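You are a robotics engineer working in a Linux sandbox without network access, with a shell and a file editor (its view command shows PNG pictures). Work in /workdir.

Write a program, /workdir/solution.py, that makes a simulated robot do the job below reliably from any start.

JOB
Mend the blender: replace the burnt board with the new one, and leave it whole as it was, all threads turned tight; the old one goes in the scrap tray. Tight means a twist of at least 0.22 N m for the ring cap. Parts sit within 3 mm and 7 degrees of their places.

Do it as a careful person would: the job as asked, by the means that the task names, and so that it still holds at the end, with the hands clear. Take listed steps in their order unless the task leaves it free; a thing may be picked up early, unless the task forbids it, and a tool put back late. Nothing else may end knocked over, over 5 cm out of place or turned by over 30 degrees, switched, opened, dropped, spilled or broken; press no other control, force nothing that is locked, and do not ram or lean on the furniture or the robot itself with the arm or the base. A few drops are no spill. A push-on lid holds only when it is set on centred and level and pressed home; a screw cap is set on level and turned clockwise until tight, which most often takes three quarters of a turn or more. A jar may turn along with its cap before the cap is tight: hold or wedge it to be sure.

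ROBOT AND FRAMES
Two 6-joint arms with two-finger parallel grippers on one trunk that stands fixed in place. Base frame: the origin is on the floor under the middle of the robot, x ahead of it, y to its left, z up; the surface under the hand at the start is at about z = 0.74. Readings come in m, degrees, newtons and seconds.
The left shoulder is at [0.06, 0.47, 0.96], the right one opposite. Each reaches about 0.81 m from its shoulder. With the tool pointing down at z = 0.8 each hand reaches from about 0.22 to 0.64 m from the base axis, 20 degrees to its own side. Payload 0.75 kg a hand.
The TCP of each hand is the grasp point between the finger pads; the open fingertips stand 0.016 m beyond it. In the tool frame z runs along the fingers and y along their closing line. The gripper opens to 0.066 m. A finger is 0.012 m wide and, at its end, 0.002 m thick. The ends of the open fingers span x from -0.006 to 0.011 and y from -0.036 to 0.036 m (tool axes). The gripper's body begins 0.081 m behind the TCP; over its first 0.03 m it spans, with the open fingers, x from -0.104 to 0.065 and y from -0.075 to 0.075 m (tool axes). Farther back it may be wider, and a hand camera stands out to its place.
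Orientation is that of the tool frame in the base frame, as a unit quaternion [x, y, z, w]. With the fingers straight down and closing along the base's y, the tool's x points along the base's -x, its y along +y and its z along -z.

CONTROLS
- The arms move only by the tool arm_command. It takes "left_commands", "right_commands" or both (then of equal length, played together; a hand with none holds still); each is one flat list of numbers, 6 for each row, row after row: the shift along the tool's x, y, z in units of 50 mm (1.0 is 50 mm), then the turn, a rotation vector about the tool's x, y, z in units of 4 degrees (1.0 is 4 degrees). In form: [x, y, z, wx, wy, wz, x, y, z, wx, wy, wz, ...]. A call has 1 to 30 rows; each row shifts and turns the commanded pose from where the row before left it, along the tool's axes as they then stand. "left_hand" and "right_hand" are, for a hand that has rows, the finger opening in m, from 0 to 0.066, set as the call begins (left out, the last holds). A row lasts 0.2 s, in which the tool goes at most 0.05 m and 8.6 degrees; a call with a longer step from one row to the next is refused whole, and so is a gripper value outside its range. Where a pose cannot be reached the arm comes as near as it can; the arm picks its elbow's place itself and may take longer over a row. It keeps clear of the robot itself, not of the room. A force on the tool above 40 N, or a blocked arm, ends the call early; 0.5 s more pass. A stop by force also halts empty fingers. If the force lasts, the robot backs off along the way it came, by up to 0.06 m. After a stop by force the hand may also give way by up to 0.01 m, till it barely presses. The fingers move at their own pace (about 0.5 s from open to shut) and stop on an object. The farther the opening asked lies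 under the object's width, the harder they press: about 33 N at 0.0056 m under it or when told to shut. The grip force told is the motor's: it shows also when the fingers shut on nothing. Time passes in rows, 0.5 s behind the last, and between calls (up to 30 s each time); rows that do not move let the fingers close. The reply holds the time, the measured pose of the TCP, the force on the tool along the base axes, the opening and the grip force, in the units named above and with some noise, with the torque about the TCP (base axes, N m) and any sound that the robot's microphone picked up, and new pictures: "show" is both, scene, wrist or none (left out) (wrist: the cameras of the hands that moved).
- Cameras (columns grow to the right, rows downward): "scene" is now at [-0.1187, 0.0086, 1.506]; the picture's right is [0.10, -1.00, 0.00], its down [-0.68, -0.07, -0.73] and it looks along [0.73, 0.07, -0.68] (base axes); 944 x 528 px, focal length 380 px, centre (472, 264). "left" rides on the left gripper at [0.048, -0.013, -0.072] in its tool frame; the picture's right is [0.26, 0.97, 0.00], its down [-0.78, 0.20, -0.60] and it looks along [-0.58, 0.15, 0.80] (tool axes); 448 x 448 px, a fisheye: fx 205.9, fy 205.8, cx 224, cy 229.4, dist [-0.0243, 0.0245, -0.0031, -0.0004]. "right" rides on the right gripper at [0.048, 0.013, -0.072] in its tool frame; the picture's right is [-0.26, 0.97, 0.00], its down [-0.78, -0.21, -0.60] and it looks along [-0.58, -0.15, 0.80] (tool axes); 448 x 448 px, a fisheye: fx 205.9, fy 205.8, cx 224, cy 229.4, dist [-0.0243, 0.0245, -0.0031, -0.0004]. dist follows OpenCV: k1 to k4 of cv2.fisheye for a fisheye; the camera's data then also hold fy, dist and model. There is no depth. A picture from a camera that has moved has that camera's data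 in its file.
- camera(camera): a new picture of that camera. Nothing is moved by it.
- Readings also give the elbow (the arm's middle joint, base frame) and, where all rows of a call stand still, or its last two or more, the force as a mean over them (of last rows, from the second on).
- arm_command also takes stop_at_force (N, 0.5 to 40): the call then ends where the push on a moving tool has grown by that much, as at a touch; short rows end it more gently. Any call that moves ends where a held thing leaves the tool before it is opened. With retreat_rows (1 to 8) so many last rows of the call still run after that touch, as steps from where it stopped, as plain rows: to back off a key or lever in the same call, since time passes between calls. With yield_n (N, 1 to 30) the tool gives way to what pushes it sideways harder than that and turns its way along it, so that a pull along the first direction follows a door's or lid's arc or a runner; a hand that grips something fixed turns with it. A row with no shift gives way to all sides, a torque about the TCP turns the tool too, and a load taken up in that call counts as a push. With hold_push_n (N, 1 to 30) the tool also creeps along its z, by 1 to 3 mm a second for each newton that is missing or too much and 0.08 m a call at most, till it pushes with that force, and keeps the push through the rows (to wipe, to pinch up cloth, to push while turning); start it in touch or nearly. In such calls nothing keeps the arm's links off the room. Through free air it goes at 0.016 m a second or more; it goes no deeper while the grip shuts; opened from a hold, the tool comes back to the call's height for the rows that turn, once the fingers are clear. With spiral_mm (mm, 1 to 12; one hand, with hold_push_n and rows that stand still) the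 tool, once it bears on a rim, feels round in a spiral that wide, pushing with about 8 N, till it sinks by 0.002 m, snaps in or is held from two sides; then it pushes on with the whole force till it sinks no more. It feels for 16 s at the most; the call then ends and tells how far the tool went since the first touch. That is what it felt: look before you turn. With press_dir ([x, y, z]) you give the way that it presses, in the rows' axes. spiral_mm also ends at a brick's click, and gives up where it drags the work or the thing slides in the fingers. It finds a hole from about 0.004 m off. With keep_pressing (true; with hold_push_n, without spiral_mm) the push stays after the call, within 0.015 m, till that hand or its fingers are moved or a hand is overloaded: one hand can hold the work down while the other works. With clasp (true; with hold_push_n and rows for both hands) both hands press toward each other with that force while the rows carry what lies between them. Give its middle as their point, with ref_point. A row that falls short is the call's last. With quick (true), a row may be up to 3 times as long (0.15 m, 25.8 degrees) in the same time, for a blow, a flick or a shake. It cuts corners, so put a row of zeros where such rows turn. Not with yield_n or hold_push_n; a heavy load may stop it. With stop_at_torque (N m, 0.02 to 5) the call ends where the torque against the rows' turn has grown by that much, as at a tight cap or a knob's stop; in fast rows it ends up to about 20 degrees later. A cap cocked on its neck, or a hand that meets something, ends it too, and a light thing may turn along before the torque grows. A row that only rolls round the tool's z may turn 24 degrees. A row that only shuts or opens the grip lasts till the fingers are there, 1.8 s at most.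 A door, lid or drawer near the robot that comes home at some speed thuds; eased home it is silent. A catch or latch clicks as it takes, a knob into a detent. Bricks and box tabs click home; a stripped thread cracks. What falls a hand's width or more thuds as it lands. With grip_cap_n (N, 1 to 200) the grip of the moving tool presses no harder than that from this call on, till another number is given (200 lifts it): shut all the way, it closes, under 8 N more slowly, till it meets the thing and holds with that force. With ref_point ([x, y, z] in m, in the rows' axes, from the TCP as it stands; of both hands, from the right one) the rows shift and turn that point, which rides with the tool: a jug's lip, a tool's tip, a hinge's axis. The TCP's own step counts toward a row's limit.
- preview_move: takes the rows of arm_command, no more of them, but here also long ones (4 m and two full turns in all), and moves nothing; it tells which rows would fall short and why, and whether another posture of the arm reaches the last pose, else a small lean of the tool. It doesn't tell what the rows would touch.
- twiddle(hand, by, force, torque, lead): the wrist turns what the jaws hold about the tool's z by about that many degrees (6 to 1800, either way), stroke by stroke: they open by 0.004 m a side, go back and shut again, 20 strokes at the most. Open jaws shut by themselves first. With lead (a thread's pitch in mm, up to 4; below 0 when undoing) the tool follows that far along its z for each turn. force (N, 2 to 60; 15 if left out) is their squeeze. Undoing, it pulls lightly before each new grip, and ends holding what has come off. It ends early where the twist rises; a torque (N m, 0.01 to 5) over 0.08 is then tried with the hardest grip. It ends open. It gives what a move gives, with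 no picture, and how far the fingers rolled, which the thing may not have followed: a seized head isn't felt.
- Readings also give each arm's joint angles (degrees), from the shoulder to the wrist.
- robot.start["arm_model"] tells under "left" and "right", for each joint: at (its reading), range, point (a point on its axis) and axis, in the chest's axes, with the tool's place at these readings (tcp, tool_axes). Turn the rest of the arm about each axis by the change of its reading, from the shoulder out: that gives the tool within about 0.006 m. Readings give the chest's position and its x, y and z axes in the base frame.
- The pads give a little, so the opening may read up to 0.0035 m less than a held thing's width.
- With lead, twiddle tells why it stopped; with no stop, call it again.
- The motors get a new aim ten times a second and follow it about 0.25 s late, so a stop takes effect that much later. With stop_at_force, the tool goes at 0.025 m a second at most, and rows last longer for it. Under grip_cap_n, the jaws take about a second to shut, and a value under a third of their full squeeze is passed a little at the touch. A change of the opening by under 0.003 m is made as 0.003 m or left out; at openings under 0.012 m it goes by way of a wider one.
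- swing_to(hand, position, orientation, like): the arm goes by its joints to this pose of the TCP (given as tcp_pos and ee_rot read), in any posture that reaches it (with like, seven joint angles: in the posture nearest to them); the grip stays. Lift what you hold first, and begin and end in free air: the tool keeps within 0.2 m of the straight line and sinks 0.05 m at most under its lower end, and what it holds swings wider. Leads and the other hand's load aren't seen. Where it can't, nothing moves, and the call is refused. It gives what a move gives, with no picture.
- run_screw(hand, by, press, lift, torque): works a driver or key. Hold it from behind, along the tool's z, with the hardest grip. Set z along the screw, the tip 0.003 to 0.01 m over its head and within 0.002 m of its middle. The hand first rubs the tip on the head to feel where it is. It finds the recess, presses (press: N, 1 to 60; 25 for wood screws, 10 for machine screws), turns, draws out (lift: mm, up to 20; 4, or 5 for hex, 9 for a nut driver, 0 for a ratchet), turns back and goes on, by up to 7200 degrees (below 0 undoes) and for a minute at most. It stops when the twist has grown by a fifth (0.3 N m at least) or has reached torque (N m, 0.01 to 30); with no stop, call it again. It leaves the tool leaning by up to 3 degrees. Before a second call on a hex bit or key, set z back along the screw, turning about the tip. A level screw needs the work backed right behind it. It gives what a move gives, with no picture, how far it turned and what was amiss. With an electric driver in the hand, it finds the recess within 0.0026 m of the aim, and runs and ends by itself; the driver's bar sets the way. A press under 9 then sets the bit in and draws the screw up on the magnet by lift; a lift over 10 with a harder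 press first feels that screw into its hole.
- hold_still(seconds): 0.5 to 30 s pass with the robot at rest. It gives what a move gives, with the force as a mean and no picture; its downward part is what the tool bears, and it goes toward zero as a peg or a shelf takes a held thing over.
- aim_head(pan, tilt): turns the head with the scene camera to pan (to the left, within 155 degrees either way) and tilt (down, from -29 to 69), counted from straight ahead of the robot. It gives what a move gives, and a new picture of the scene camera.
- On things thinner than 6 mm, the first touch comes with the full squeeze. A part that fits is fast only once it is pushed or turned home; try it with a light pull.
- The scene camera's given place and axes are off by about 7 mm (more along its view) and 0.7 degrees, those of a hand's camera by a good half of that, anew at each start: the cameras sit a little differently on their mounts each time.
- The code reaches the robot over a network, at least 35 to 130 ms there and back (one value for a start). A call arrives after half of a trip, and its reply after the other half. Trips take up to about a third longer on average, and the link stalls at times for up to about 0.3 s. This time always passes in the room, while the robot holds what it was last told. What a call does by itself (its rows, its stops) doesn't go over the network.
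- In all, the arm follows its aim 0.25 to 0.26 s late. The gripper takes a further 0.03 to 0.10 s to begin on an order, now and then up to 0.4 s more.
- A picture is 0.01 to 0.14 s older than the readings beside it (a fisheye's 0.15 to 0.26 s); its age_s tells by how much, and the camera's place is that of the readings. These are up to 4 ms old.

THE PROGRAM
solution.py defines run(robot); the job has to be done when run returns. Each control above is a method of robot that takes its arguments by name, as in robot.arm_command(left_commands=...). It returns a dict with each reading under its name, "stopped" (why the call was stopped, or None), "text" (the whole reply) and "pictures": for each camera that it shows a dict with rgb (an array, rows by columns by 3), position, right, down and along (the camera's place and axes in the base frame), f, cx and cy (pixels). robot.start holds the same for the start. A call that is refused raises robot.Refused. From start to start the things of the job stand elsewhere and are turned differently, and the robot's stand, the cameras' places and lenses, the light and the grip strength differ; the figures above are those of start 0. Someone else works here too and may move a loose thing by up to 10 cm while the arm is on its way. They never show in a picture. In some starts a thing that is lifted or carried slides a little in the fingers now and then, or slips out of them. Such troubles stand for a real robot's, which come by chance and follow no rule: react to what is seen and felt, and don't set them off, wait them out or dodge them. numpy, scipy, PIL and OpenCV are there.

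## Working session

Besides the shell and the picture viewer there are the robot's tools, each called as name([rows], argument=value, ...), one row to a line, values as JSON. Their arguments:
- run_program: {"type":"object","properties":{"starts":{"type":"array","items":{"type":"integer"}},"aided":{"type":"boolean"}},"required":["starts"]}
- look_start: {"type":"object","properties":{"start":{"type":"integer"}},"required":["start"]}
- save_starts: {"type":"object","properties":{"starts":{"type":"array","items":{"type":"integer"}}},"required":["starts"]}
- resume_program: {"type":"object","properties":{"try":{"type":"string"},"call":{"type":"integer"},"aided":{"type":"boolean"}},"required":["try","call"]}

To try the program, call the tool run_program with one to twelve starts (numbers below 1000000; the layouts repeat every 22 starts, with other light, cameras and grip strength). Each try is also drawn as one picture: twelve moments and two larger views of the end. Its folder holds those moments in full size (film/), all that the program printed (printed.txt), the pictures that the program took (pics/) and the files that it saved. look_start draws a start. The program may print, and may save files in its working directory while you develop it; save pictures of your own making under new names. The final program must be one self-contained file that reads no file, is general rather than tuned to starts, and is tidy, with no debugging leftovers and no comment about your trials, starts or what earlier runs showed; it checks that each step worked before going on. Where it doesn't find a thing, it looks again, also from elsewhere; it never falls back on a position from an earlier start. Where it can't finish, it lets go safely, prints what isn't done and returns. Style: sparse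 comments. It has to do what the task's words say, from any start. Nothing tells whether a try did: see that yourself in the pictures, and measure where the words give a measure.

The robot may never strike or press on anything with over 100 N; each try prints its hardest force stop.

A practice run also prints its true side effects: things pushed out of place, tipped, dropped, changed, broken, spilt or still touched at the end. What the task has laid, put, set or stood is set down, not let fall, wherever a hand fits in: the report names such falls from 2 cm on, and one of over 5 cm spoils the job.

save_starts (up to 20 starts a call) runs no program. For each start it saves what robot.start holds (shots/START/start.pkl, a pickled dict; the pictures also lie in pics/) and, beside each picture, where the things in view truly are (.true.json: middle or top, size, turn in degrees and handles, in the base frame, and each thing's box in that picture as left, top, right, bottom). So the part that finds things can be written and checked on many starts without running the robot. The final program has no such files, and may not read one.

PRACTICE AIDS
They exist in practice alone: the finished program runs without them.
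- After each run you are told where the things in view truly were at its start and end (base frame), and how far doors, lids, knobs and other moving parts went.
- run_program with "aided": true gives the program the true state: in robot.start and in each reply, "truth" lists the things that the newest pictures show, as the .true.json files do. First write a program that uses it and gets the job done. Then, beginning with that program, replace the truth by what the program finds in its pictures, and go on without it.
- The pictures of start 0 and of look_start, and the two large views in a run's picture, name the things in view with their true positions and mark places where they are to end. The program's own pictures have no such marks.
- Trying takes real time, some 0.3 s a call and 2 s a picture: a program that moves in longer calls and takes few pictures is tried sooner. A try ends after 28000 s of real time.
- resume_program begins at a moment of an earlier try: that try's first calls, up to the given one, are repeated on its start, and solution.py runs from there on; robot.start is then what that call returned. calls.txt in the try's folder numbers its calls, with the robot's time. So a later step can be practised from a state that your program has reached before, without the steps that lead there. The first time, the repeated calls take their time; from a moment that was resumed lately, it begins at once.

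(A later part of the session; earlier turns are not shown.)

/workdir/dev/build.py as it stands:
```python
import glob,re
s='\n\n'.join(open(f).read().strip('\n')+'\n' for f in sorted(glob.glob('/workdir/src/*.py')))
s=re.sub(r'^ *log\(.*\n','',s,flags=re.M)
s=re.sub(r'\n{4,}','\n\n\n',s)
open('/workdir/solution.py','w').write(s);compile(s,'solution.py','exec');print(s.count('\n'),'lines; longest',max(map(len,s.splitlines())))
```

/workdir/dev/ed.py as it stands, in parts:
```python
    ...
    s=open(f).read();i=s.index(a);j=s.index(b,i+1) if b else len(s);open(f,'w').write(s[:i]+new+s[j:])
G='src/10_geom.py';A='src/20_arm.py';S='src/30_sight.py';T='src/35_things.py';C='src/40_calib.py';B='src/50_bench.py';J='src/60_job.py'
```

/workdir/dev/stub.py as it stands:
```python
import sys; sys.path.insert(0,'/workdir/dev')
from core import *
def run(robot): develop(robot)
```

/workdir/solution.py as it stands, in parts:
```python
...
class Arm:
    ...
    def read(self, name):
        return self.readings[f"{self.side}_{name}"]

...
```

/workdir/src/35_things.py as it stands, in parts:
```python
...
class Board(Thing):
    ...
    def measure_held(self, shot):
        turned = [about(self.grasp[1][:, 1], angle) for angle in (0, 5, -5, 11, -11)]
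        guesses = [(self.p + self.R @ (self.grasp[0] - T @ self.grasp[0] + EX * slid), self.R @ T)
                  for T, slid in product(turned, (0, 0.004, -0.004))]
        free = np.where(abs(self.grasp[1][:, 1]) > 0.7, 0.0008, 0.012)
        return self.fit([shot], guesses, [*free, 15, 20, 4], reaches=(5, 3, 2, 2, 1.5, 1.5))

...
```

```bash
cd /workdir; sed -n 900,1330p solution.py
```

```text
        _, cloud, sure = crossings()
        on_table = np.flatnonzero(sure & (abs(cloud[:, 2] - TABLE) < band))
        on_table = on_table[np.unique((cloud[on_table, :2] / 0.025).round(), axis=0, return_index=True)[1]]
    if len(pairs) < 250:
        raise Trouble(f"the {arm.side} arm could not be calibrated")
    return cloud[sure]


def tour(arm, number):
    """Varied poses that look down on the arm's side of the table from above all things."""
    for k in range(14 * number, 14 * number + 14):
        a, b, c, d, e = (k * np.sqrt([2, 3, 5, 7, 11]) + 0.5) % 1
        azimuth = HANDED[arm.side] * (55 * a - 5)
        sight = leaning(azimuth + 360 * c, 28 * d)[:, 2]
        R = about(sight, 240 * e - 120) @ turn(np.cross(-EZ, sight)) @ leaning(azimuth, 20 * b - 15)
        yield at_height(SHOULDER[arm.side] + heading(azimuth) * (0.3 + 0.25 * b), 1.05 + 0.04 * d), R


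def raised(pose, height):
    return pose[0] + EZ * height, pose[1]


CELL = 0.01
CELLS = lattice(0.1 + CELL * np.arange(70), -0.5 + CELL * np.arange(130), [TABLE]).reshape(70, 130, 3)
CEILING = lattice(np.arange(0.25, 0.9, 0.03), np.arange(-0.6, 0.7, 0.03), [0.98], [0])
# The robot's own platform overhangs the table: its lower front edge, and its bulk counted from there.
LEDGE = edge(-EY * 0.3, EY * 0.3, PALE, 40)
PLATFORM = np.vstack([lattice([-0.005], np.arange(-0.6, 0.61, 0.015), (0.78, 0.795, 0.81, 0.825), [0.012]),
                      lattice((-0.03, -0.06, -0.09), np.arange(-0.6, 0.61, 0.03), [0.815], [0.025])])


def bare_table(shots, near):
    """The cells that most pictures show in the colour that the table has around the given place."""
    uv = [shot.project(CELLS) for shot in shots]
    shown = np.array([shot.shows(u) for shot, u in zip(shots, uv)])
    hue = np.diff(np.log([shot.sample(u, cv2.blur(shot.image, (3, 3))) + 5 for shot, u in zip(shots, uv)]), axis=-1)
    usual = np.median(hue[shown & (norm((CELLS - near)[..., :2]) < 0.25)], axis=0)
    return (shown & (norm(hue - usual) < 0.22)).sum(0) >= np.maximum(3, 0.4 * shown.sum(0))


class Bench:
    """The two arms and what is known of the things; looking, picking up and putting down."""

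    def __init__(self, robot):
        readings = dict(robot.start)
        self.left, self.right = self.arms = [Arm(robot, readings, side) for side in ("left", "right")]
        nest = np.vstack([box(0.067, 0.075, (-0.008, 0)), box(0.067, 0.107, (-0.02, -0.019))])
        body = np.vstack([drum(0.028, (-0.1, 0)), box(0.006, 0.036, (0, 0.011)) - EX * 0.006,
                          box(0.005, 0.005, (0, 0.09))])
        self.nest = Thing("blender", whole_blender, nest, NEST_TOP, 180, np.vstack([NEST, CROWN]))
        self.body = Thing("open body", open_body, body, BODY_TOP, 360, BODY)
        self.knob = Part("knob", KNOB, PALE, 0.0188, 0.0188, 0.013, 0.004, chrome=True)
        self.ring = Part("ring cap", RING, PALE + LIGHT / 3, 0.0257, 0.0257, 0.012, 0.0035)
        self.shell = Part("shell", SHELL, PALE - LIGHT / 2, 0.0248, 0.028, 0.075, 0.012)
        self.board, self.burnt = Board("new board", GREEN, GOLD), Board("burnt board", -LIGHT, YELLOW)
        self.block = Thing("board block", BLOCK, box(0.044, 0.07, (-0.008, 0)), BLOCK_TOP, 180, BLOCK_EDGES)
        self.tray = Thing("scrap tray", TRAY, TRAY[:, :3] * 0.97, TRAY_TOP, 180)
        self.things = [self.nest, self.body, self.knob, self.ring, self.shell,
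                       self.board, self.burnt, self.block, self.tray]
        self.cloud, self.room = CEILING, np.zeros(CELLS.shape[:2])
        self.tours, self.close_ups = dict.fromkeys(self.arms, 0), []

    def home(self, arm):
        azimuth = -HANDED[arm.side] * 15
        return at_height(SHOULDER[arm.side] + heading(azimuth) * 0.28, 1.08), leaning(azimuth, 0)

    def held(self, arm):
        return next((thing for thing in self.things if thing.arm is arm), None)

    def standing(self, ignored=None):
        return [thing for thing in self.things if thing.p is not None and not thing.arm and thing is not ignored]

    def obstacles(self, ignored=None):
        return np.vstack([self.cloud] + [thing.points() for thing in self.standing(ignored)])

    def surroundings(self, arm):
        return np.vstack([self.obstacles()] + [other.bulk() for other in self.arms if other is not arm])

    def travel(self, arm, pose):
        thing = self.held(arm)
        arm.travel(*pose, self.surroundings(arm), thing and ConvexHull(thing.in_tool(thing.solid)))

    def retire(self, *arms):
        for arm in arms:
            if norm(arm.pose()[0] - self.home(arm)[0]) > 0.025:
                self.travel(arm, self.home(arm))

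    def fits(self, arm, poses, width, obstacles, margin=0.0):
        return arm.reaches(*poses) and all(arm.clearance(arm.solve(*pose), obstacles, width) > margin for pose in poses)

    def look_around(self, arm):
        shots, obstacles = [], np.vstack([self.surroundings(arm), CEILING])
        self.tours[arm] += 1
        for k, pose in enumerate(tour(arm, self.tours[arm] - 1)):
            if self.fits(arm, [pose], OPEN, obstacles, 0.025):
                self.travel(arm, pose)
                arm.grip((OPEN, 0.03)[k % 2])
                shots.append(arm.look())
        self.retire(arm)
        return shots

    def candidates(self, thing, *views):
        """The likeliest places of a thing on the table, apart from those of other things."""
        found = [place for shots, (rough, z, yaws) in product(filter(None, views), thing.looks)
                 for place in search(rough, shots, np.array([0.47, 0.12, z]), (0.3, 0.56), yaws[::2], count=8)]
        places, taken = [], [other.p for other in self.standing(thing) if other is not self.tray]
        if isinstance(thing, Part):
            taken += [point[:3] for other in self.standing(thing) for point in other.points()]
        for _, p, R in sorted(found, key=lambda place: -place[0]):
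            if (norm((np.reshape(taken, (-1, 3)) - p) * FLAT) > 0.018).all():
                taken.append(p)
                places.append((p, R if thing.period else level(thing.R)))
        return places

    def spot_blender(self, shots):
        """The pose of the nest; from afar it looks much the same when turned by a quarter."""
        p, R = self.candidates(self.nest, shots)[0]
        turns = [about(EZ, bearing(R[:, 0]) % 90 - yaw) for yaw in (0, 90)]
        guesses = product(p + lattice(*[(-0.015, 0, 0.015)] * 2, [0]), turns)
        support, p, R = best_fit(self.nest.outline, shots, guesses, [0.008, 0.008, 0.003, 0.3, 0.3, 8])
        if support < 0.35:
            raise Trouble("the blender is not to be seen")
        return p, R

    def survey(self):
        """Calibrates both arms, puts them in one frame, and finds the things and the free table."""
        clouds, views, bare = [], [], False
        for arm in self.arms:
            arm.swing(arm.solve(*self.home(arm)))
        for arm in self.arms:
            shots = self.look_around(arm)
            cloud = calibrate(arm, shots)
            p, R = self.spot_blender(shots)
            if arm is self.left:
                self.nest.p, self.nest.R = at_height(p, NEST_TOP), level(R)
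            arm.shift += self.nest.p - p
            clouds.append(cloud + self.nest.p - p)
            views.append(shots)
            bare = bare | bare_table(shots, self.nest.p)
        self.room = cv2.distanceTransform(np.pad(np.uint8(bare), 1), cv2.DIST_L2, 5)[1:-1, 1:-1] * CELL
        for part, top in ((self.body, BODY_TOP), (self.shell, SHELL_TOP), (self.ring, RING_TOP), (self.knob, KNOB_TOP)):
            part.p, part.R = at_height(self.nest.p, top), self.nest.R
        for thing, seen in ((self.block, views[:1]), (self.tray, views[1:]), (self.board, views)):
            thing.p, thing.R = self.candidates(thing, *seen)[0]
        cloud = np.vstack(clouds)
        cloud = cloud[(cloud[:, 2] > TABLE + 0.025) & (cloud[:, 0] > 0.25)]
        known = np.vstack([thing.points()[:, :3] for thing in self.standing()])
        cloud = cloud[(KDTree(known).query(cloud)[0] > 0.03) & (KDTree(cloud).query(cloud, 5)[0][:, -1] < 0.025)]
        guesses = [(np.array([x, 0.1, 0.776]), np.eye(3)) for x in (0.18, 0.16, 0.2)]
        front = best_fit(LEDGE, views[0], guesses, [0.02, 0, 0.002, 0, 0, 3])[1][0]
        self.cloud = np.vstack([balls(cloud, 0.015), PLATFORM + [front, 0, 0, 0]])

    def vantages(self, arm, thing):
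        """Two poses from which the hand camera looks steeply down on a thing from near, and from different sides."""
        obstacles, azimuth, options = self.surroundings(arm), arm.outward(thing.p), []
        screens = obstacles[norm(obstacles[:, :3] - thing.p) > 0.04]
        ways = product((0.07, 0.11, 0.16, 0.24), (0, 15, 30, 45), (0, 45, -45), (0, 60, -60, 130, -130))
        for back, lean, swing, roll in ways:
            R = leaning(azimuth + swing, lean, roll)
            p = thing.p - R @ [0.005, 0, back]
            sight = p + R @ arm.eye[0] - thing.p
            cost = np.degrees(np.arccos(unit(sight)[2])) + 200 * back + 0.03 * abs(roll - swing) + 0.1 * lean
            options.append((cost, (p, R), sight))
        chosen = []
        for _, pose, sight in sorted(options, key=lambda option: option[0]):
            apart = all(unit(sight) @ unit(other) < 0.92 for _, other in chosen)
            if apart and self.fits(arm, [pose], OPEN, obstacles, 0.015):
                seen = screens[:, :3] - thing.p
                if norm(seen - np.clip(seen @ sight / (sight @ sight), 0, 1)[:, None] * sight).min() > 0.015:
                    chosen.append((pose, sight))
                    if len(chosen) == 2:
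                        return [pose for pose, _ in chosen]
        return []

    def inspect(self, arm, thing):
        """Measures a thing's pose from near; tells whether it is there."""
        self.retire(*[other for other in self.arms if other is not arm])
        self.close_ups = []
        for pose in self.vantages(arm, thing):
            self.travel(arm, pose)
            if not self.close_ups:
                arm.grip(OPEN)
            self.close_ups.append(arm.look())
        return bool(self.close_ups) and thing.measure(self.close_ups)

    def whereabouts(self, thing):
        """Places to look for a thing: where it was, what is seen from there, and what is seen on looking around."""
        yield thing.p, thing.R
        yield from self.candidates(thing, self.close_ups)[:2]
        self.retire(*self.arms)
        yield from self.candidates(thing, *[self.look_around(arm) for arm in self.arms])[:4]

    def find(self, thing, arm=None):
        """Finds a thing and measures its pose with the given arm's camera or else the nearer one's."""
        last = thing.p, thing.R
        for thing.p, thing.R in self.whereabouts(thing):
            leftish = norm(thing.p - SHOULDER["left"]) < norm(thing.p - SHOULDER["right"]) + 0.05
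            thing.seen_by = arm or (self.left if leftish else self.right)
            if self.inspect(thing.seen_by, thing):
                return
        thing.p, thing.R = last
        raise Trouble(f"the {thing.name} is not to be found")

    def glance(self, shot, thing, height=0.0007):
        """Corrects a thing's pose by one picture."""
        if not thing.fit([shot], [(thing.p, thing.R)], [0.002, 0.002, height, 0.4, 0.4, 1.5], 0.33):
            raise Trouble(f"the {thing.name} is not where it was")

    def check_hold(self, thing):
        """Makes sure that a thing is still in the fingers, and measures how it sits there; returns the picture."""
        arm, shot = thing.arm, thing.arm.look()
        if not thing.gripped():
            raise Trouble(f"the {thing.name} has left the fingers")
        thing.centre()
        thing.follow()
        thing.measure_held(shot)
        thing.attach(arm)
        return shot

    def take(self, arm, thing, grasp, aim=None):
        """Comes down on a thing from above and grips it, aiming with the hand camera at it or at what it stands in."""
        aim, (least, most) = aim or thing, thing.span(grasp)
        self.travel(arm, raised(hand(thing.p, thing.R, grasp), 0.04))
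        arm.grip(thing.opening(grasp))
        arm.settle(*raised(hand(thing.p, thing.R, grasp), 0.032), 0.003)
        before = aim.p
        self.glance(arm.look(), aim)
        if aim is not thing:
            thing.p = thing.p + aim.p - before
        pose = hand(thing.p, thing.R, grasp)
        arm.settle(*raised(pose, 0.018), 0.002)
        if arm.lower(*pose) > 0.004:
            raise Trouble(f"the fingers do not get down beside the {thing.name}")
        arm.relax()
        width = arm.grip(0)
        if not least - 0.007 < width < most + 0.003:
            thing.seated &= width > 0.005
            raise Trouble(f"the fingers have not got the {thing.name}")
        arm.relax()
        thing.attach(arm)
        thing.width = min(width, least)

    def lift(self, thing, way, step=0.006):
        arm = thing.arm
        arm.clearing = arm.pose()[0] + way, arm.pose()[1]
        arm.line(*arm.clearing, step)
        if not thing.gripped():
            raise Trouble(f"the {thing.name} has left the fingers")
        thing.seated = False

    def let_go(self, thing, p, R, seated=True):
        """Leaves a thing in the given pose."""
        arm = thing.arm
        thing.p, thing.R, thing.seated, thing.arm = p, R, seated, None
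        arm.loosen()
        arm.rise(arm.pose()[0][2] + 0.033)

    def put(self, thing, p, R, into=None):
        """Sets a thing down by touch."""
        arm = thing.arm
        self.travel(arm, raised(hand(p, R, thing.grasp), 0.045))
        shot = self.check_hold(thing)
        if into:
            self.glance(shot, into, 0.002)
        pose = hand(p, R, thing.grasp)
        arm.settle(*raised(pose, 0.016), 0.003)
        if arm.lower(*pose, -0.016) > 0.014:
            raise Trouble(f"the {thing.name} does not get down")
        self.let_go(thing, p, R, False)

    def spots(self, near, room, ignored=None):
        """Free places on the table, the nearest first."""
        cells = CELLS[::3, ::3][self.room[::3, ::3] > 0.055]
        taken = np.vstack([thing.points()[:, :2] for thing in self.standing(ignored)])
        cells = cells[KDTree(taken).query(cells[:, :2])[0] > room]
        return cells[norm((cells - near)[:, :2]).argsort()]


PITCH, THREAD, FIRM = 0.00125, 0.004, 0.42
TIP = EX * 0.026
STROKE = LOW, HIGH = -60, 60


def shell_stayed(p, before, after):
    """Whether the wall under a lifted part is seen to have stayed behind rather than to have followed the hand."""
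    facing = about(EZ, bearing(p - before.camera()[0]))
    wall = np.array([circle(0.025, -depth, LIGHT, 120)[45:76, :3] for depth in np.arange(0.013, 0.06, 0.002)])
    wall = wall @ facing.T + p
    was = before.sample(before.project(wall))
    stayed, followed = [abs(after.sample(shot.project(wall)) - was).mean() for shot in (after, before)]
    return followed > 0.8 * stayed


def spindle_stayed(p, before, after):
    """Whether the brass spindle has gone from the hole of the lifted ring cap."""
    hole = before.project(p + lattice(*[np.linspace(-0.005, 0.005, 21)] * 2, [0.004]))[None]
    was, now = [np.percentile(shot.sample(hole) @ GOLD, 95) for shot in (before, after)]
    return now < 0.6 * was + 5


def board_shows(p, R, shot):
    """Whether the green of the new board is seen in that pose."""
    face = lattice((0.003, 0.006, 0.009), (-0.011, -0.008, 0.008, 0.011), [0]) @ R.T + p
    red, green, _ = np.median(shot.sample(shot.project(face[None]))[0], axis=0)
    return green > 1.2 * red


class Job(Bench):
    """The steps of the repair. Each can be begun anew after a mishap."""

    def __init__(self, robot):
        super().__init__(robot)
        self.burnt.seated, self.holding, self.seats = True, False, {}
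        self.facing = self.wound = 0

    def can_take(self, arm, thing, p, R, grasp):
        pose = hand(p, R, grasp)
        return self.fits(arm, [pose, raised(pose, 0.045)], thing.opening(grasp), self.obstacles(thing))

    def grasps(self, arm, thing, p, R, **ways):
        return (grasp for grasp in thing.grasps(R, **ways) if self.can_take(arm, thing, p, R, grasp))

    def laying(self, arm, thing, grasp, taker, useful):
        """A place and turn in which a hand can lay a thing down so that it is of use to the hand that takes it next."""
        near = self.nest.p + ([-0.1, 0.3, 0] if arm is taker is self.left else [-0.08, -0.14, 0])
        for spot in self.spots(near, 0.06, thing)[:60]:
            yaws = np.arange(0, 360, 20)
            for yaw in yaws[abs(wrap(yaws - self.left.outward(spot) + 90)).argsort()]:
                p, R = thing.lying(spot, yaw, grasp)
                farther = p + heading(taker.outward(p)) * 0.014
                if self.can_take(arm, thing, p, R, grasp) and useful(p, R) and useful(farther, R):
                    return p, R
        return None

    def in_block(self, yaw):
        """The pose of a board that stands in the block with its bare back toward the yaw, counted from the block's."""
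        return self.block.p + EZ * 0.014, self.block.R @ about(EZ, yaw) @ UPRIGHT

    def in_slot(self):
        return self.body.p + self.body.R @ [-0.006, 0, 0.026], self.body.R @ UPRIGHT

    def entering(self):
        """The pose of the held board in the slot, a little aslant if the arm falls short of the upright one."""
        p, R = self.in_slot()
        for axes in [R @ about(EY, -tilt) for tilt in range(8)]:
            pose = p + (R - axes) @ TIP, axes
            if self.left.reaches(raised(hand(*pose, self.board.grasp), 0.025)):
                return pose
        raise Trouble("the slot is out of reach")

    def standing_plan(self, p, R):
        """A slanting grasp on the lying new board that serves to stand it in the block, and the way it then faces."""
        for grasp in self.grasps(self.left, self.board, p, R, leans=(39, 34, 29), rolls=[180], skews=[0], sides=[0]):
            for yaw in (180, 0):
                poses = [raised(hand(*self.in_block(yaw), grasp), height) for height in (0, 0.03)]
                if self.fits(self.left, poses, 0.046, self.obstacles(self.board)):
                    return grasp, yaw
        return None

    def scrapping_plan(self, p, R):
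        """A grasp on the lying burnt board with which the right hand can lay it in the tray, and its pose there."""
        right, burnt, tray = self.right, self.burnt, self.tray
        for grasp in self.grasps(right, burnt, p, R, skews=[0]):
            for yaw in np.arange(0, 360, 15):
                place = raised(burnt.lying(tray.p, right.outward(tray.p) + yaw, grasp), 0.004)
                if self.can_take(right, burnt, *place, grasp):
                    return grasp, place
        return None

    def top_grasp(self, p, R):
        """The easiest grasp from above on the standing board with which it goes into the blender."""
        options = []
        for roll, lean in product((180, 0), range(-15, 25, 3)):
            grasp = np.array([-0.019, 0, -0.001]), UPRIGHT.T @ leaning(0, lean, roll)
            poses = [raised(hand(*place, grasp), height) for place in ((p, R), self.in_slot()) for height in (0, 0.025)]
            if self.left.reaches(*poses[:2]) and self.left.reaches(*poses[2:]):
                options.append((abs(lean) / 2 - roll - self.left.ease(*poses), grasp))
        return min(options, key=lambda option: option[0])[1] if options else None

    def round_grasp(self, p, depth, height, turns=()):
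        """A grasp to lift and turn a round part with the left arm: upright, but leaning to keep the elbow bent."""
        left, other, options = self.left, self.right.bulk(), []
        moves = [(0, 0), (height, 0), *product([THREAD], turns)]
        for lean, swing in product(range(0, 44, 4), (0, -25, -50) if self.holding else [0]):
            grasp = -EZ * depth, leaning(swing, lean)
            poses = [hand(p + EZ * rise, self.radial(p, angle), grasp) for rise, angle in moves]
            if self.fits(left, poses, 0.056, other, 0.002):
                options.append((lean - swing / 10 - left.ease(*poses), grasp))
        if not options:
            raise Trouble("the blender is out of the left arm's reach")
        return min(options, key=lambda option: option[0])[1]

    def radial(self, p, turned=0):
        return about(EZ, self.left.outward(p) + turned)

    def seat(self, thing, place, tip, rim, aim=None, lenience=0.0):
        """Lowers a thing into its seat, whose rim is that far above; where it bears on the rim, tries beside."""
        arm, axes = thing.arm, thing.grasp[1]
        for k in range(12):
            p, R = place()
            pose = hand(p + heading(137.5 * k) * 0.0006 * k**0.5, R, thing.grasp)
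            arm.settle(*raised(pose, rim + 0.006), 0.0015, thing.in_tool(tip))
            height = arm.lower(*pose, -0.008, thing.in_tool(tip), guided=rim)
            if height < 0.6 * min(rim, 0.013) + k * lenience:
                return
            arm.line(*raised(pose, rim + 0.012), 0.004)
            shot = self.check_hold(thing)
            if norm(rotvec(axes.T @ thing.grasp[1])) > 0.22:
                raise Trouble(f"the {thing.name} has turned in the fingers")
            if aim:
                aim.p = aim.p + EZ * np.clip(height - rim, 0, 0.006) / 2
                self.glance(shot, aim)
        raise Trouble(f"the {thing.name} does not go into its place")

    def lay(self, thing, useful=lambda p, R: True):
        """Puts a held thing down near the hand that holds it."""
        place = self.laying(thing.arm, thing, thing.grasp, thing.arm, useful)
        if not place:
            raise Trouble(f"there is no room for the {thing.name}")
        self.put(thing, *place)

    def move_over(self, thing, taker, plan):
        """Lays a thing, with whichever hand gets at it, where there is a plan for it."""
        for arm in self.arms:
            if next(self.grasps(arm, thing, thing.p, thing.R), None):
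                if arm is not thing.seen_by:
                    self.find(thing, arm)
                for grasp in self.grasps(arm, thing, thing.p, thing.R):
                    place = self.laying(arm, thing, grasp, taker, plan)
                    if place:
                        self.take(arm, thing, grasp)
```

```bash
cd /workdir; sed -n 1330,1775p solution.py
```

```text
                        self.take(arm, thing, grasp)
                        self.lift(thing, EZ * 0.03)
                        self.put(thing, *place)
                        return self.find(thing, taker)
        raise Trouble(f"neither hand can get at the {thing.name}")

    def take_up(self, thing, arm, plan):
        """Picks a thing up by a plan, moving it first if there is none; returns the rest of the plan."""
        for _ in range(5):
            if not plan(thing.p, thing.R):
                self.move_over(thing, arm, plan)
            elif arm is not thing.seen_by:
                self.find(thing, arm)
            else:
                grasp, rest = plan(thing.p, thing.R)
                self.take(arm, thing, grasp)
                self.lift(thing, EZ * 0.04)
                return rest
        raise Trouble(f"the {thing.name} does not lie well")

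    def fetch(self, part, grasp):
        """Picks a round part up from the table; one that has fallen over is first set up, by quarter turns."""
        left = self.left

        def plan(p, R):
            if not attitude(R[:, 2]):
                return self.can_take(left, part, p, R, grasp) and (grasp, True)
            tipping = self.grasps(left, part, p, R, leans=[54 if attitude(R[:, 2]) == 90 else 48], rolls=[180])
            return next(zip(tipping, [False]), None)

        for _ in range(5):
            if self.take_up(part, left, plan):
                return
            self.lay(part, plan)
            self.find(part)
        raise Trouble(f"the {part.name} cannot be set upright")

    def stand_board(self):
        """Stands the new board in the block, contacts down, so that it can be taken from above."""
        board, left = self.board, self.left
        self.find(self.block, left)
        self.find(board)
        self.facing = self.take_up(board, left, self.standing_plan)
        place = partial(self.in_block, self.facing)
        self.travel(left, raised(hand(*place(), board.grasp), 0.041))
        for height in (0.036, 0.025):
            left.settle(*raised(hand(*place(), board.grasp), height), 0.003)
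            self.glance(self.check_hold(board), self.block)
        self.seat(board, place, TIP, 0.0115, self.block)
        self.let_go(board, *place())

    def holding_pose(self, foot):
        """Where the right hand grips the blender from the side, as deep, low and level as it reaches."""
        right, azimuth = self.right, self.right.outward(foot)
        for short, height, lean in product((-0.005, -0.001, 0.003, 0.005), (0.075, 0.09, 0.108), (90, 86, 82)):
            R = leaning(azimuth, lean)
            p = foot + EZ * height - R @ PAD - heading(azimuth) * short
            q = right.solve(p, R)
            if q is not None and q[1] < LIMITS[1, 1] - 0.01 and q[4] < -0.18:
                return p, R
        return None

    def hold_body(self):
        """The right hand holds the body down in its nest, if it reaches that far."""
        right, foot, azimuth = self.right, self.nest.p, self.right.outward(self.nest.p)
        back, outline = -heading(azimuth), np.vstack([NEST, placed(SEAM, 0, self.nest.R.T @ about(EZ, azimuth))])
        pose = self.holding_pose(foot + back * 0.012)
        if not pose:
            return
        self.travel(right, (pose[0] + back * 0.058, pose[1]))
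        right.grip(OPEN)
        right.settle(pose[0] + back * 0.043, pose[1], 0.002)
        guesses = product(foot + np.vstack([np.eye(3), -np.eye(3)]) * 0.006, [self.nest.R])
        spread = [0.006, 0.006, 0.004, 0.3, 0.3, 2]
        support, seen, _ = best_fit(outline, [right.look()], guesses, spread, reaches=(10, 6, 3, 2, 2))
        pose = self.holding_pose(seen if support > 0.35 else foot) or pose
        right.settle(pose[0] + back * 0.025, pose[1], 0.0015)
        right.line(*pose, 0.005)
        right.relax()
        self.holding = 0.052 < right.grip(0) < 0.06
        right.relax()
        if not self.holding:
            self.release_body()

    def release_body(self):
        self.right.grip(OPEN)
        self.holding = False
        self.right.withdraw()
        self.retire(self.right)

    def sight(self, part):
        """Finds a round part and tells whether it is on the blender; the first time, notes how it sits there."""
        self.find(part)
        part.seated = part.p[2] > BODY_TOP
        if not attitude(part.R[:, 2]):
            part.R = level(part.R) if part is self.shell and part in self.seats else self.radial(part.p)
        self.seats.setdefault(part, (part.p, part.R))
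        return part.seated

    def place_on(self, part, below):
        """The pose that a part had on the blender, over the axis of the one below it."""
        p, R = self.seats[part]
        return at_height(below.p, p[2]), R

    def sits(self, part, below, margin):
        """Whether a part is seen squarely on the one below it, and no higher than it was."""
        seated, off = self.sight(part), part.p - self.place_on(part, below)[0]
        return seated and off[2] < margin and norm(off[:2]) < 0.0035

    def pull_off(self, part, stayed, aside=0.0):
        """Lifts a part a little and, if the blender stays behind, right off; tells whether it came."""
        left = self.left
        before, (p, R), left.heard = left.look(), left.pose(), ""
        for shift in (aside, aside + EZ * 0.015, EZ * 0.015):
            short = -left.line(p + shift, R, 0.002)[2]
        if "pop" not in left.heard and (short > 0.006 or not stayed(part.p, before, left.look())):
            left.line(p, R, 0.003)
            return False
        self.lift(part, EZ * 0.021)
        return True

    def park(self, part):
        for spot in self.spots(self.nest.p + [0.01, 0.4, 0], 0.075):
            p = at_height(spot, part.rest)
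            pose = hand(p, self.radial(p), part.grasp)
            if self.fits(self.left, [pose, raised(pose, 0.06)], OPEN, self.surroundings(self.left), 0.01):
                return self.put(part, p, self.radial(p))
        raise Trouble(f"there is no room for the {part.name}")

    def remove_knob(self):
        """Pulls the knob off; a body that is not held is wedged in its nest by a push to the side."""
        knob = self.knob
        if self.sight(knob):
            self.retire(self.left)
            self.hold_body()
            self.take(self.left, knob, self.round_grasp(knob.p, knob.depth, 0.04))
            if not self.pull_off(knob, shell_stayed, knob.R[:, 1] * (0 if self.holding else 0.017)):
                raise Trouble("the knob does not come off")
            self.park(knob)
            self.release_body()

    def wind(self, grasp, start, end):
        """Turns the hand about the ring cap's axis."""
        angles = spaced(start, end, 6)[1:]
        self.left.track(self.left.plan([hand(self.ring.p, self.radial(self.ring.p, a), grasp) for a in angles]))

    def regrip(self, grasp, start, end):
        left, ring = self.left, self.ring
        left.relax()
        left.grip(OPEN)
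        self.wind(grasp, start, end)
        left.resync()
        left.settle(*hand(ring.p, self.radial(ring.p, end), grasp), 0.0015)
        left.relax()
        left.grip(0)
        if not ring.gripped():
            raise Trouble("the fingers have lost the ring cap")

    def ring_grasp(self):
        return self.round_grasp(self.seats[self.ring][0], self.ring.depth, 0.04, STROKE)

    def remove_ring(self):
        ring = self.ring
        if not self.sight(ring):
            return
        grasp, at = self.ring_grasp(), 0
        self.take(self.left, ring, grasp)
        risen, top = ring.p[2] - self.seats[ring][0][2], self.seats[ring][0][2] + THREAD
        undone = 360 * max(risen - 0.001, 0) / PITCH
        while undone < 2500:
            self.wind(grasp, at, HIGH)
            ring.p, undone = at_height(ring.p, min(ring.p[2] + PITCH * (HIGH - at) / 360, top)), undone + HIGH - at
            at = 0 if undone > 1250 and at else LOW
            self.regrip(grasp, HIGH, at)
            if at == 0:
                ring.attach(self.left)
                if self.pull_off(ring, spindle_stayed):
                    return self.park(ring)
                self.regrip(grasp, 0, 0)
        raise Trouble("the ring cap does not come off")

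    def take_shell(self):
        shell = self.shell
        grasp = self.round_grasp(self.seats[shell][0], shell.depth, 0.115)
        if not shell.seated:
            return self.fetch(shell, grasp)
        self.take(self.left, shell, grasp)
        self.lift(shell, EZ * 0.012, 0.002)
        self.lift(shell, EZ * 0.1)

    def remove_shell(self):
        if self.sight(self.shell):
            self.take_shell()
            self.park(self.shell)

    def remove_burnt(self):
        """Draws the burnt board out of its slot and lays it down for the right hand."""
        burnt, body, left = self.burnt, self.body, self.left
        if not burnt.seated:
            return
        self.find(body, left)
        burnt.p, burnt.R = self.in_slot()
        grasp = np.array([-0.014, 0, -0.002]), UPRIGHT.T @ leaning(0, 55)
        place = self.laying(left, burnt, grasp, self.right, self.scrapping_plan)
        if not place:
            raise Trouble("there is no room to hand the burnt board over")
        self.take(left, burnt, grasp, body)
        self.lift(burnt, EZ * 0.02, 0.003)
        self.lift(burnt, body.R @ [-0.04, 0, 0.01])
        self.put(burnt, *place)

    def scrapped(self):
        return (abs((self.burnt.p - self.tray.p) @ self.tray.R)[:2] < [0.05, 0.07]).all()

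    def scrap_burnt(self):
        burnt, tray, right = self.burnt, self.tray, self.right
        self.find(tray, right)
        self.find(burnt)
        if not self.scrapped():
            self.put(burnt, *self.take_up(burnt, right, self.scrapping_plan), tray)
            self.find(burnt, right)
        if not self.scrapped():
            raise Trouble("the burnt board is not in the tray")

    def find_standing_board(self):
        self.find(self.block, self.left)
        self.facing += 180 * (self.in_block(self.facing)[1][:, 2] @ self.board.R[:, 2] < 0)
        self.board.p, self.board.R = self.in_block(self.facing)

    def draw_block(self):
        """Draws the block, by the board in it, just near enough for a grasp from above."""
        board, block, left = self.board, self.block, self.left
        toward = unit((SHOULDER["left"] - board.p) * FLAT)
        need = next(by for by in np.arange(0, 0.2, 0.004) if self.top_grasp(board.p + toward * by, board.R))
        way = toward * (need + 0.009)
        self.take(left, board, board.grasp, block)
        left.line(left.pose()[0] + way + EZ * 0.002, left.pose()[1], 0.003)
        block.p = block.p + way
        self.let_go(board, *self.in_block(self.facing))
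        self.find_standing_board()

    def fit_board(self):
        board, body, left = self.board, self.body, self.left
        if not board.seated:
            self.stand_board()
        self.find(body, left)
        self.find_standing_board()
        if not self.top_grasp(board.p, board.R):
            self.draw_block()
        grasp = self.top_grasp(board.p, board.R)
        if not grasp:
            raise Trouble("the board block is too far away")
        self.take(left, board, grasp, self.block)
        self.lift(board, EZ * 0.035, 0.004)
        self.check_hold(board)
        p, R = raised(hand(*self.entering(), board.grasp), 0.025)
        self.travel(left, (p + body.R @ [-0.045, 0, 0.008], R))
        left.line(p - body.R[:, 0] * 0.006, R, 0.008)
        self.glance(self.check_hold(board), body)
        self.seat(board, self.entering, TIP, 0.0135, body)
        self.let_go(board, *self.in_slot())
        if not board_shows(board.p, board.R, left.look()):
            board.p, board.seated = at_height(board.p, board.rest), False
            raise Trouble("the new board is not in the slot")

    def bring(self, part, p, R, height):
        self.travel(self.left, raised(hand(p, R, part.grasp), height))
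        self.left.settle(*raised(hand(p, R, part.grasp), height - 0.005), 0.002)
        self.check_hold(part)

    def set_shell(self):
        shell, foot = self.shell, -EZ * self.shell.height
        p, R = self.place_on(shell, self.body)
        self.take_shell()
        self.bring(shell, p, R, 0.113)
        if self.left.lower(*hand(p, R, shell.grasp), 0.022, shell.in_tool(foot), 0.007) > 0.03:
            raise Trouble("the shell does not go over the board")
        self.check_hold(shell)
        self.seat(shell, lambda: (p, R), foot, 0.006, lenience=0.001)
        self.let_go(shell, p, R)

    def feel(self, p, start, end):
        """Turns the held shell by small steps; returns the angle at which it resists, if it does."""
        sense = np.sign(end - start)
        for angle in np.arange(start, end, 3 * sense):
            self.left.line(*hand(p, self.radial(p, angle), self.shell.grasp))
            if -sense * self.left.twist() > 0.3:
                return angle
        return None

    def finds_key(self):
        """Turns the shell under a light push; if the body's key stops it both ways, leaves it midway."""
        shell, left = self.shell, self.left
        if not self.sight(shell):
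            raise Trouble("the shell is not on the blender")
        shell.R, p = self.radial(shell.p, HIGH / 2), self.place_on(shell, self.body)[0] - EZ * 0.002
        self.take(left, shell, self.round_grasp(p, shell.depth, 0.04, STROKE))
        one = self.feel(p, HIGH / 2, LOW)
        other = None if one is None else self.feel(p, one, one + 36)
        if other is not None:
            left.line(*hand(p, self.radial(p, one + 0.57 * (other - one)), shell.grasp))
        self.let_go(shell, p, shell.R)
        return other is not None

    def fit_shell(self):
        if not self.sits(self.shell, self.body, 0.003):
            self.set_shell()
        if not (any(self.finds_key() for _ in range(6)) and self.sits(self.shell, self.body, 0.003)):
            raise Trouble("the shell does not sit right")

    def set_ring(self):
        ring = self.ring
        p, R = raised(self.place_on(ring, self.shell), THREAD)
        self.fetch(ring, self.ring_grasp())
        self.bring(ring, p, R, 0.038)
        self.seat(ring, lambda: (p, R), -EZ * 0.012, 0.018)
        self.let_go(ring, p, R)
        self.wound = 0
        if not self.sight(ring):
            raise Trouble("the ring cap is not on the blender")

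    def screw(self, grasp, at):
        """Turns the ring cap clockwise until it resists or the stroke ends; returns the angle reached."""
        while True:
            step = min(20 if self.wound < 900 else 4, at - LOW)
            self.wind(grasp, at, at - step)
            at, self.wound = at - step, self.wound + step
            if at == LOW or self.left.twist() > FIRM:
                return at

    def tighten(self):
        """Screws the ring cap down until it resists in two grips running; tells whether it came to that."""
        ring, left, grasp, start, resisted = self.ring, self.left, self.ring_grasp(), 0, False
        self.take(left, ring, grasp)
        for _ in range(18):
            end = self.screw(grasp, start)
            if tight := resisted and end > start - 25:
                # Ease the body off the nest's key.
                left.relax()
                self.wind(grasp, end + 3, end + 5)
                break
            ring.p = at_height(ring.p, max(ring.p[2] - PITCH * (start - end) / 360, self.seats[ring][0][2]))
            self.regrip(grasp, end, HIGH)
            start, resisted = HIGH, end > LOW
        self.let_go(ring, ring.p, ring.R)
        return tight

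    def fit_ring(self):
        ring = self.ring
        if not self.sight(ring):
            self.set_ring()
        if not self.tighten():
            # It looks the same either way up, but its thread takes only one way.
            self.remove_ring()
            ring.p, ring.R = ring.resting(ring.p, ring.R @ OVERTURNED)
            raise Trouble("the ring cap does not get tight")
        if not self.sits(ring, self.shell, 0.0025):
            self.remove_ring()
            raise Trouble("the ring cap does not go all the way down")

    def set_knob(self):
        knob = self.knob
        p, R = self.place_on(knob, self.ring)
        self.fetch(knob, self.round_grasp(p, knob.depth, 0.04))
        self.bring(knob, p, R, 0.033)
        self.seat(knob, lambda: (p, R), -EZ * 0.013, 0.009)
        self.let_go(knob, p, R)
        if not self.sight(knob):
            raise Trouble("the knob is not on the blender")

    def press_knob(self):
        """Presses the knob with the fingertips until it snaps home."""
        knob, left = self.knob, self.left
        p, R = self.place_on(knob, knob)
        aim, axes = pose = hand(p, R, self.round_grasp(p, -0.005, 0.04))
        self.travel(left, raised(pose, 0.03))
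        left.grip(0.012)
        left.settle(*raised(pose, 0.012), 0.002)
        for _ in range(9):
            if "snap" not in left.heard and left.read("wrist_force")[2] < 30:
                left.line(aim, axes, 0.002)
                aim = aim - EZ * 0.003 - 0.6 * FLAT * left.error(*pose)
        left.withdraw()

    def fit_knob(self):
        knob, left = self.knob, self.left
        left.heard = ""
        if not self.sight(knob):
            self.set_knob()
        if "snap" not in left.heard:
            self.press_knob()
        if not self.sits(knob, self.ring, 0.0025 if "snap" in left.heard else 0.0008):
            raise Trouble("the knob does not snap home")

    def rest(self):
        self.retire(*self.arms)

    def recover(self):
        """Gets both hands empty and into free air."""
        for arm in self.arms:
            thing = self.held(arm)
            if thing and not thing.seated and not thing.gripped():
                thing.follow()
                above = thing in self.seats and norm((thing.p - self.seats[thing][0])[:2]) < 0.02
                thing.p = self.seats[thing][0] if above else at_height(thing.p, thing.rest)
            if thing and (thing.seated or not thing.gripped()):
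                thing.arm = None
            if not self.held(arm):
                arm.loosen()
            arm.withdraw()
        self.holding = False
        for thing in filter(None, map(self.held, self.arms)):
            self.lay(thing)

    def leave(self):
        self.recover()
        self.rest()

    def persist(self, step):
        """Tries a step several times; tells whether it was done."""
        for attempt in range(5):
            try:
                if attempt:
                    self.recover()
                step()
                return True
            except Exception as trouble:
                print(f"{step.__name__}: {trouble}")
        return False

    def steps(self):
        return [self.survey, self.stand_board, self.remove_knob, self.remove_ring, self.remove_shell, self.remove_burnt,
                self.scrap_burnt, self.fit_board, self.fit_shell, self.fit_ring, self.fit_knob, self.rest]


def run(robot):
    job = Job(robot)
    undone = list(dropwhile(job.persist, job.steps()))
    if undone:
        job.persist(job.leave)
        print("Not done:", ", ".join(step.__name__.replace("_", " ") for step in undone))
```

```bash
cd /workdir; python - <<'E'
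import re
p='src/35_things.py'; s=open(p).read()
a="                  for T, slid in product(turned, (0, 0.004, -0.004))]"
assert s.count("\n"+a)==1
s=s.replace("\n"+a,"\n "+a); open(p,'w').write(s)
E
python dev/build.py
python - <<'E'
import ast,collections
t=ast.parse(open('/workdir/solution.py').read())
use=collections.Counter()
for n in ast.walk(t):
    if isinstance(n,ast.Name) and isinstance(n.ctx,ast.Load): use[n.id]+=1
    if isinstance(n,ast.Attribute) and isinstance(n.ctx,ast.Load): use[n.attr]+=1
for n in ast.walk(t):
    if isinstance(n,(ast.FunctionDef,ast.ClassDef)) and not use[n.name] and not n.name.startswith('__'): print('unused def',n.name)
    if isinstance(n,(ast.Import,ast.ImportFrom)):
        for a in n.names:
            if not use[a.asname or a.name]: print('unused import',a.name)
    if isinstance(n,ast.Attribute) and isinstance(n.ctx,ast.Store) and not use[n.attr]: print('unused attr',n.attr)
for n in t.body:
    if isinstance(n,ast.Assign):
        for m in ast.walk(n):
            if isinstance(m,ast.Name) and isinstance(m.ctx,ast.Store) and not use[m.id]: print('unused const',m.id)
for f in ast.walk(t):
    if isinstance(f,ast.FunctionDef):
        st={m.id for m in ast.walk(f) if isinstance(m,ast.Name) and isinstance(m.ctx,ast.Store)}|{a.arg for a in f.args.args}
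        ld={m.id for m in ast.walk(f) if isinstance(m,ast.Name) and isinstance(m.ctx,ast.Load)}
        if st-ld-{'_','self'}: print(f.name,'unused locals',st-ld-{'_','self'})
E
cp dev/stub.py solution.py
```

```text
1770 lines; longest 120
unused def run
span unused locals {'grasp'}
```

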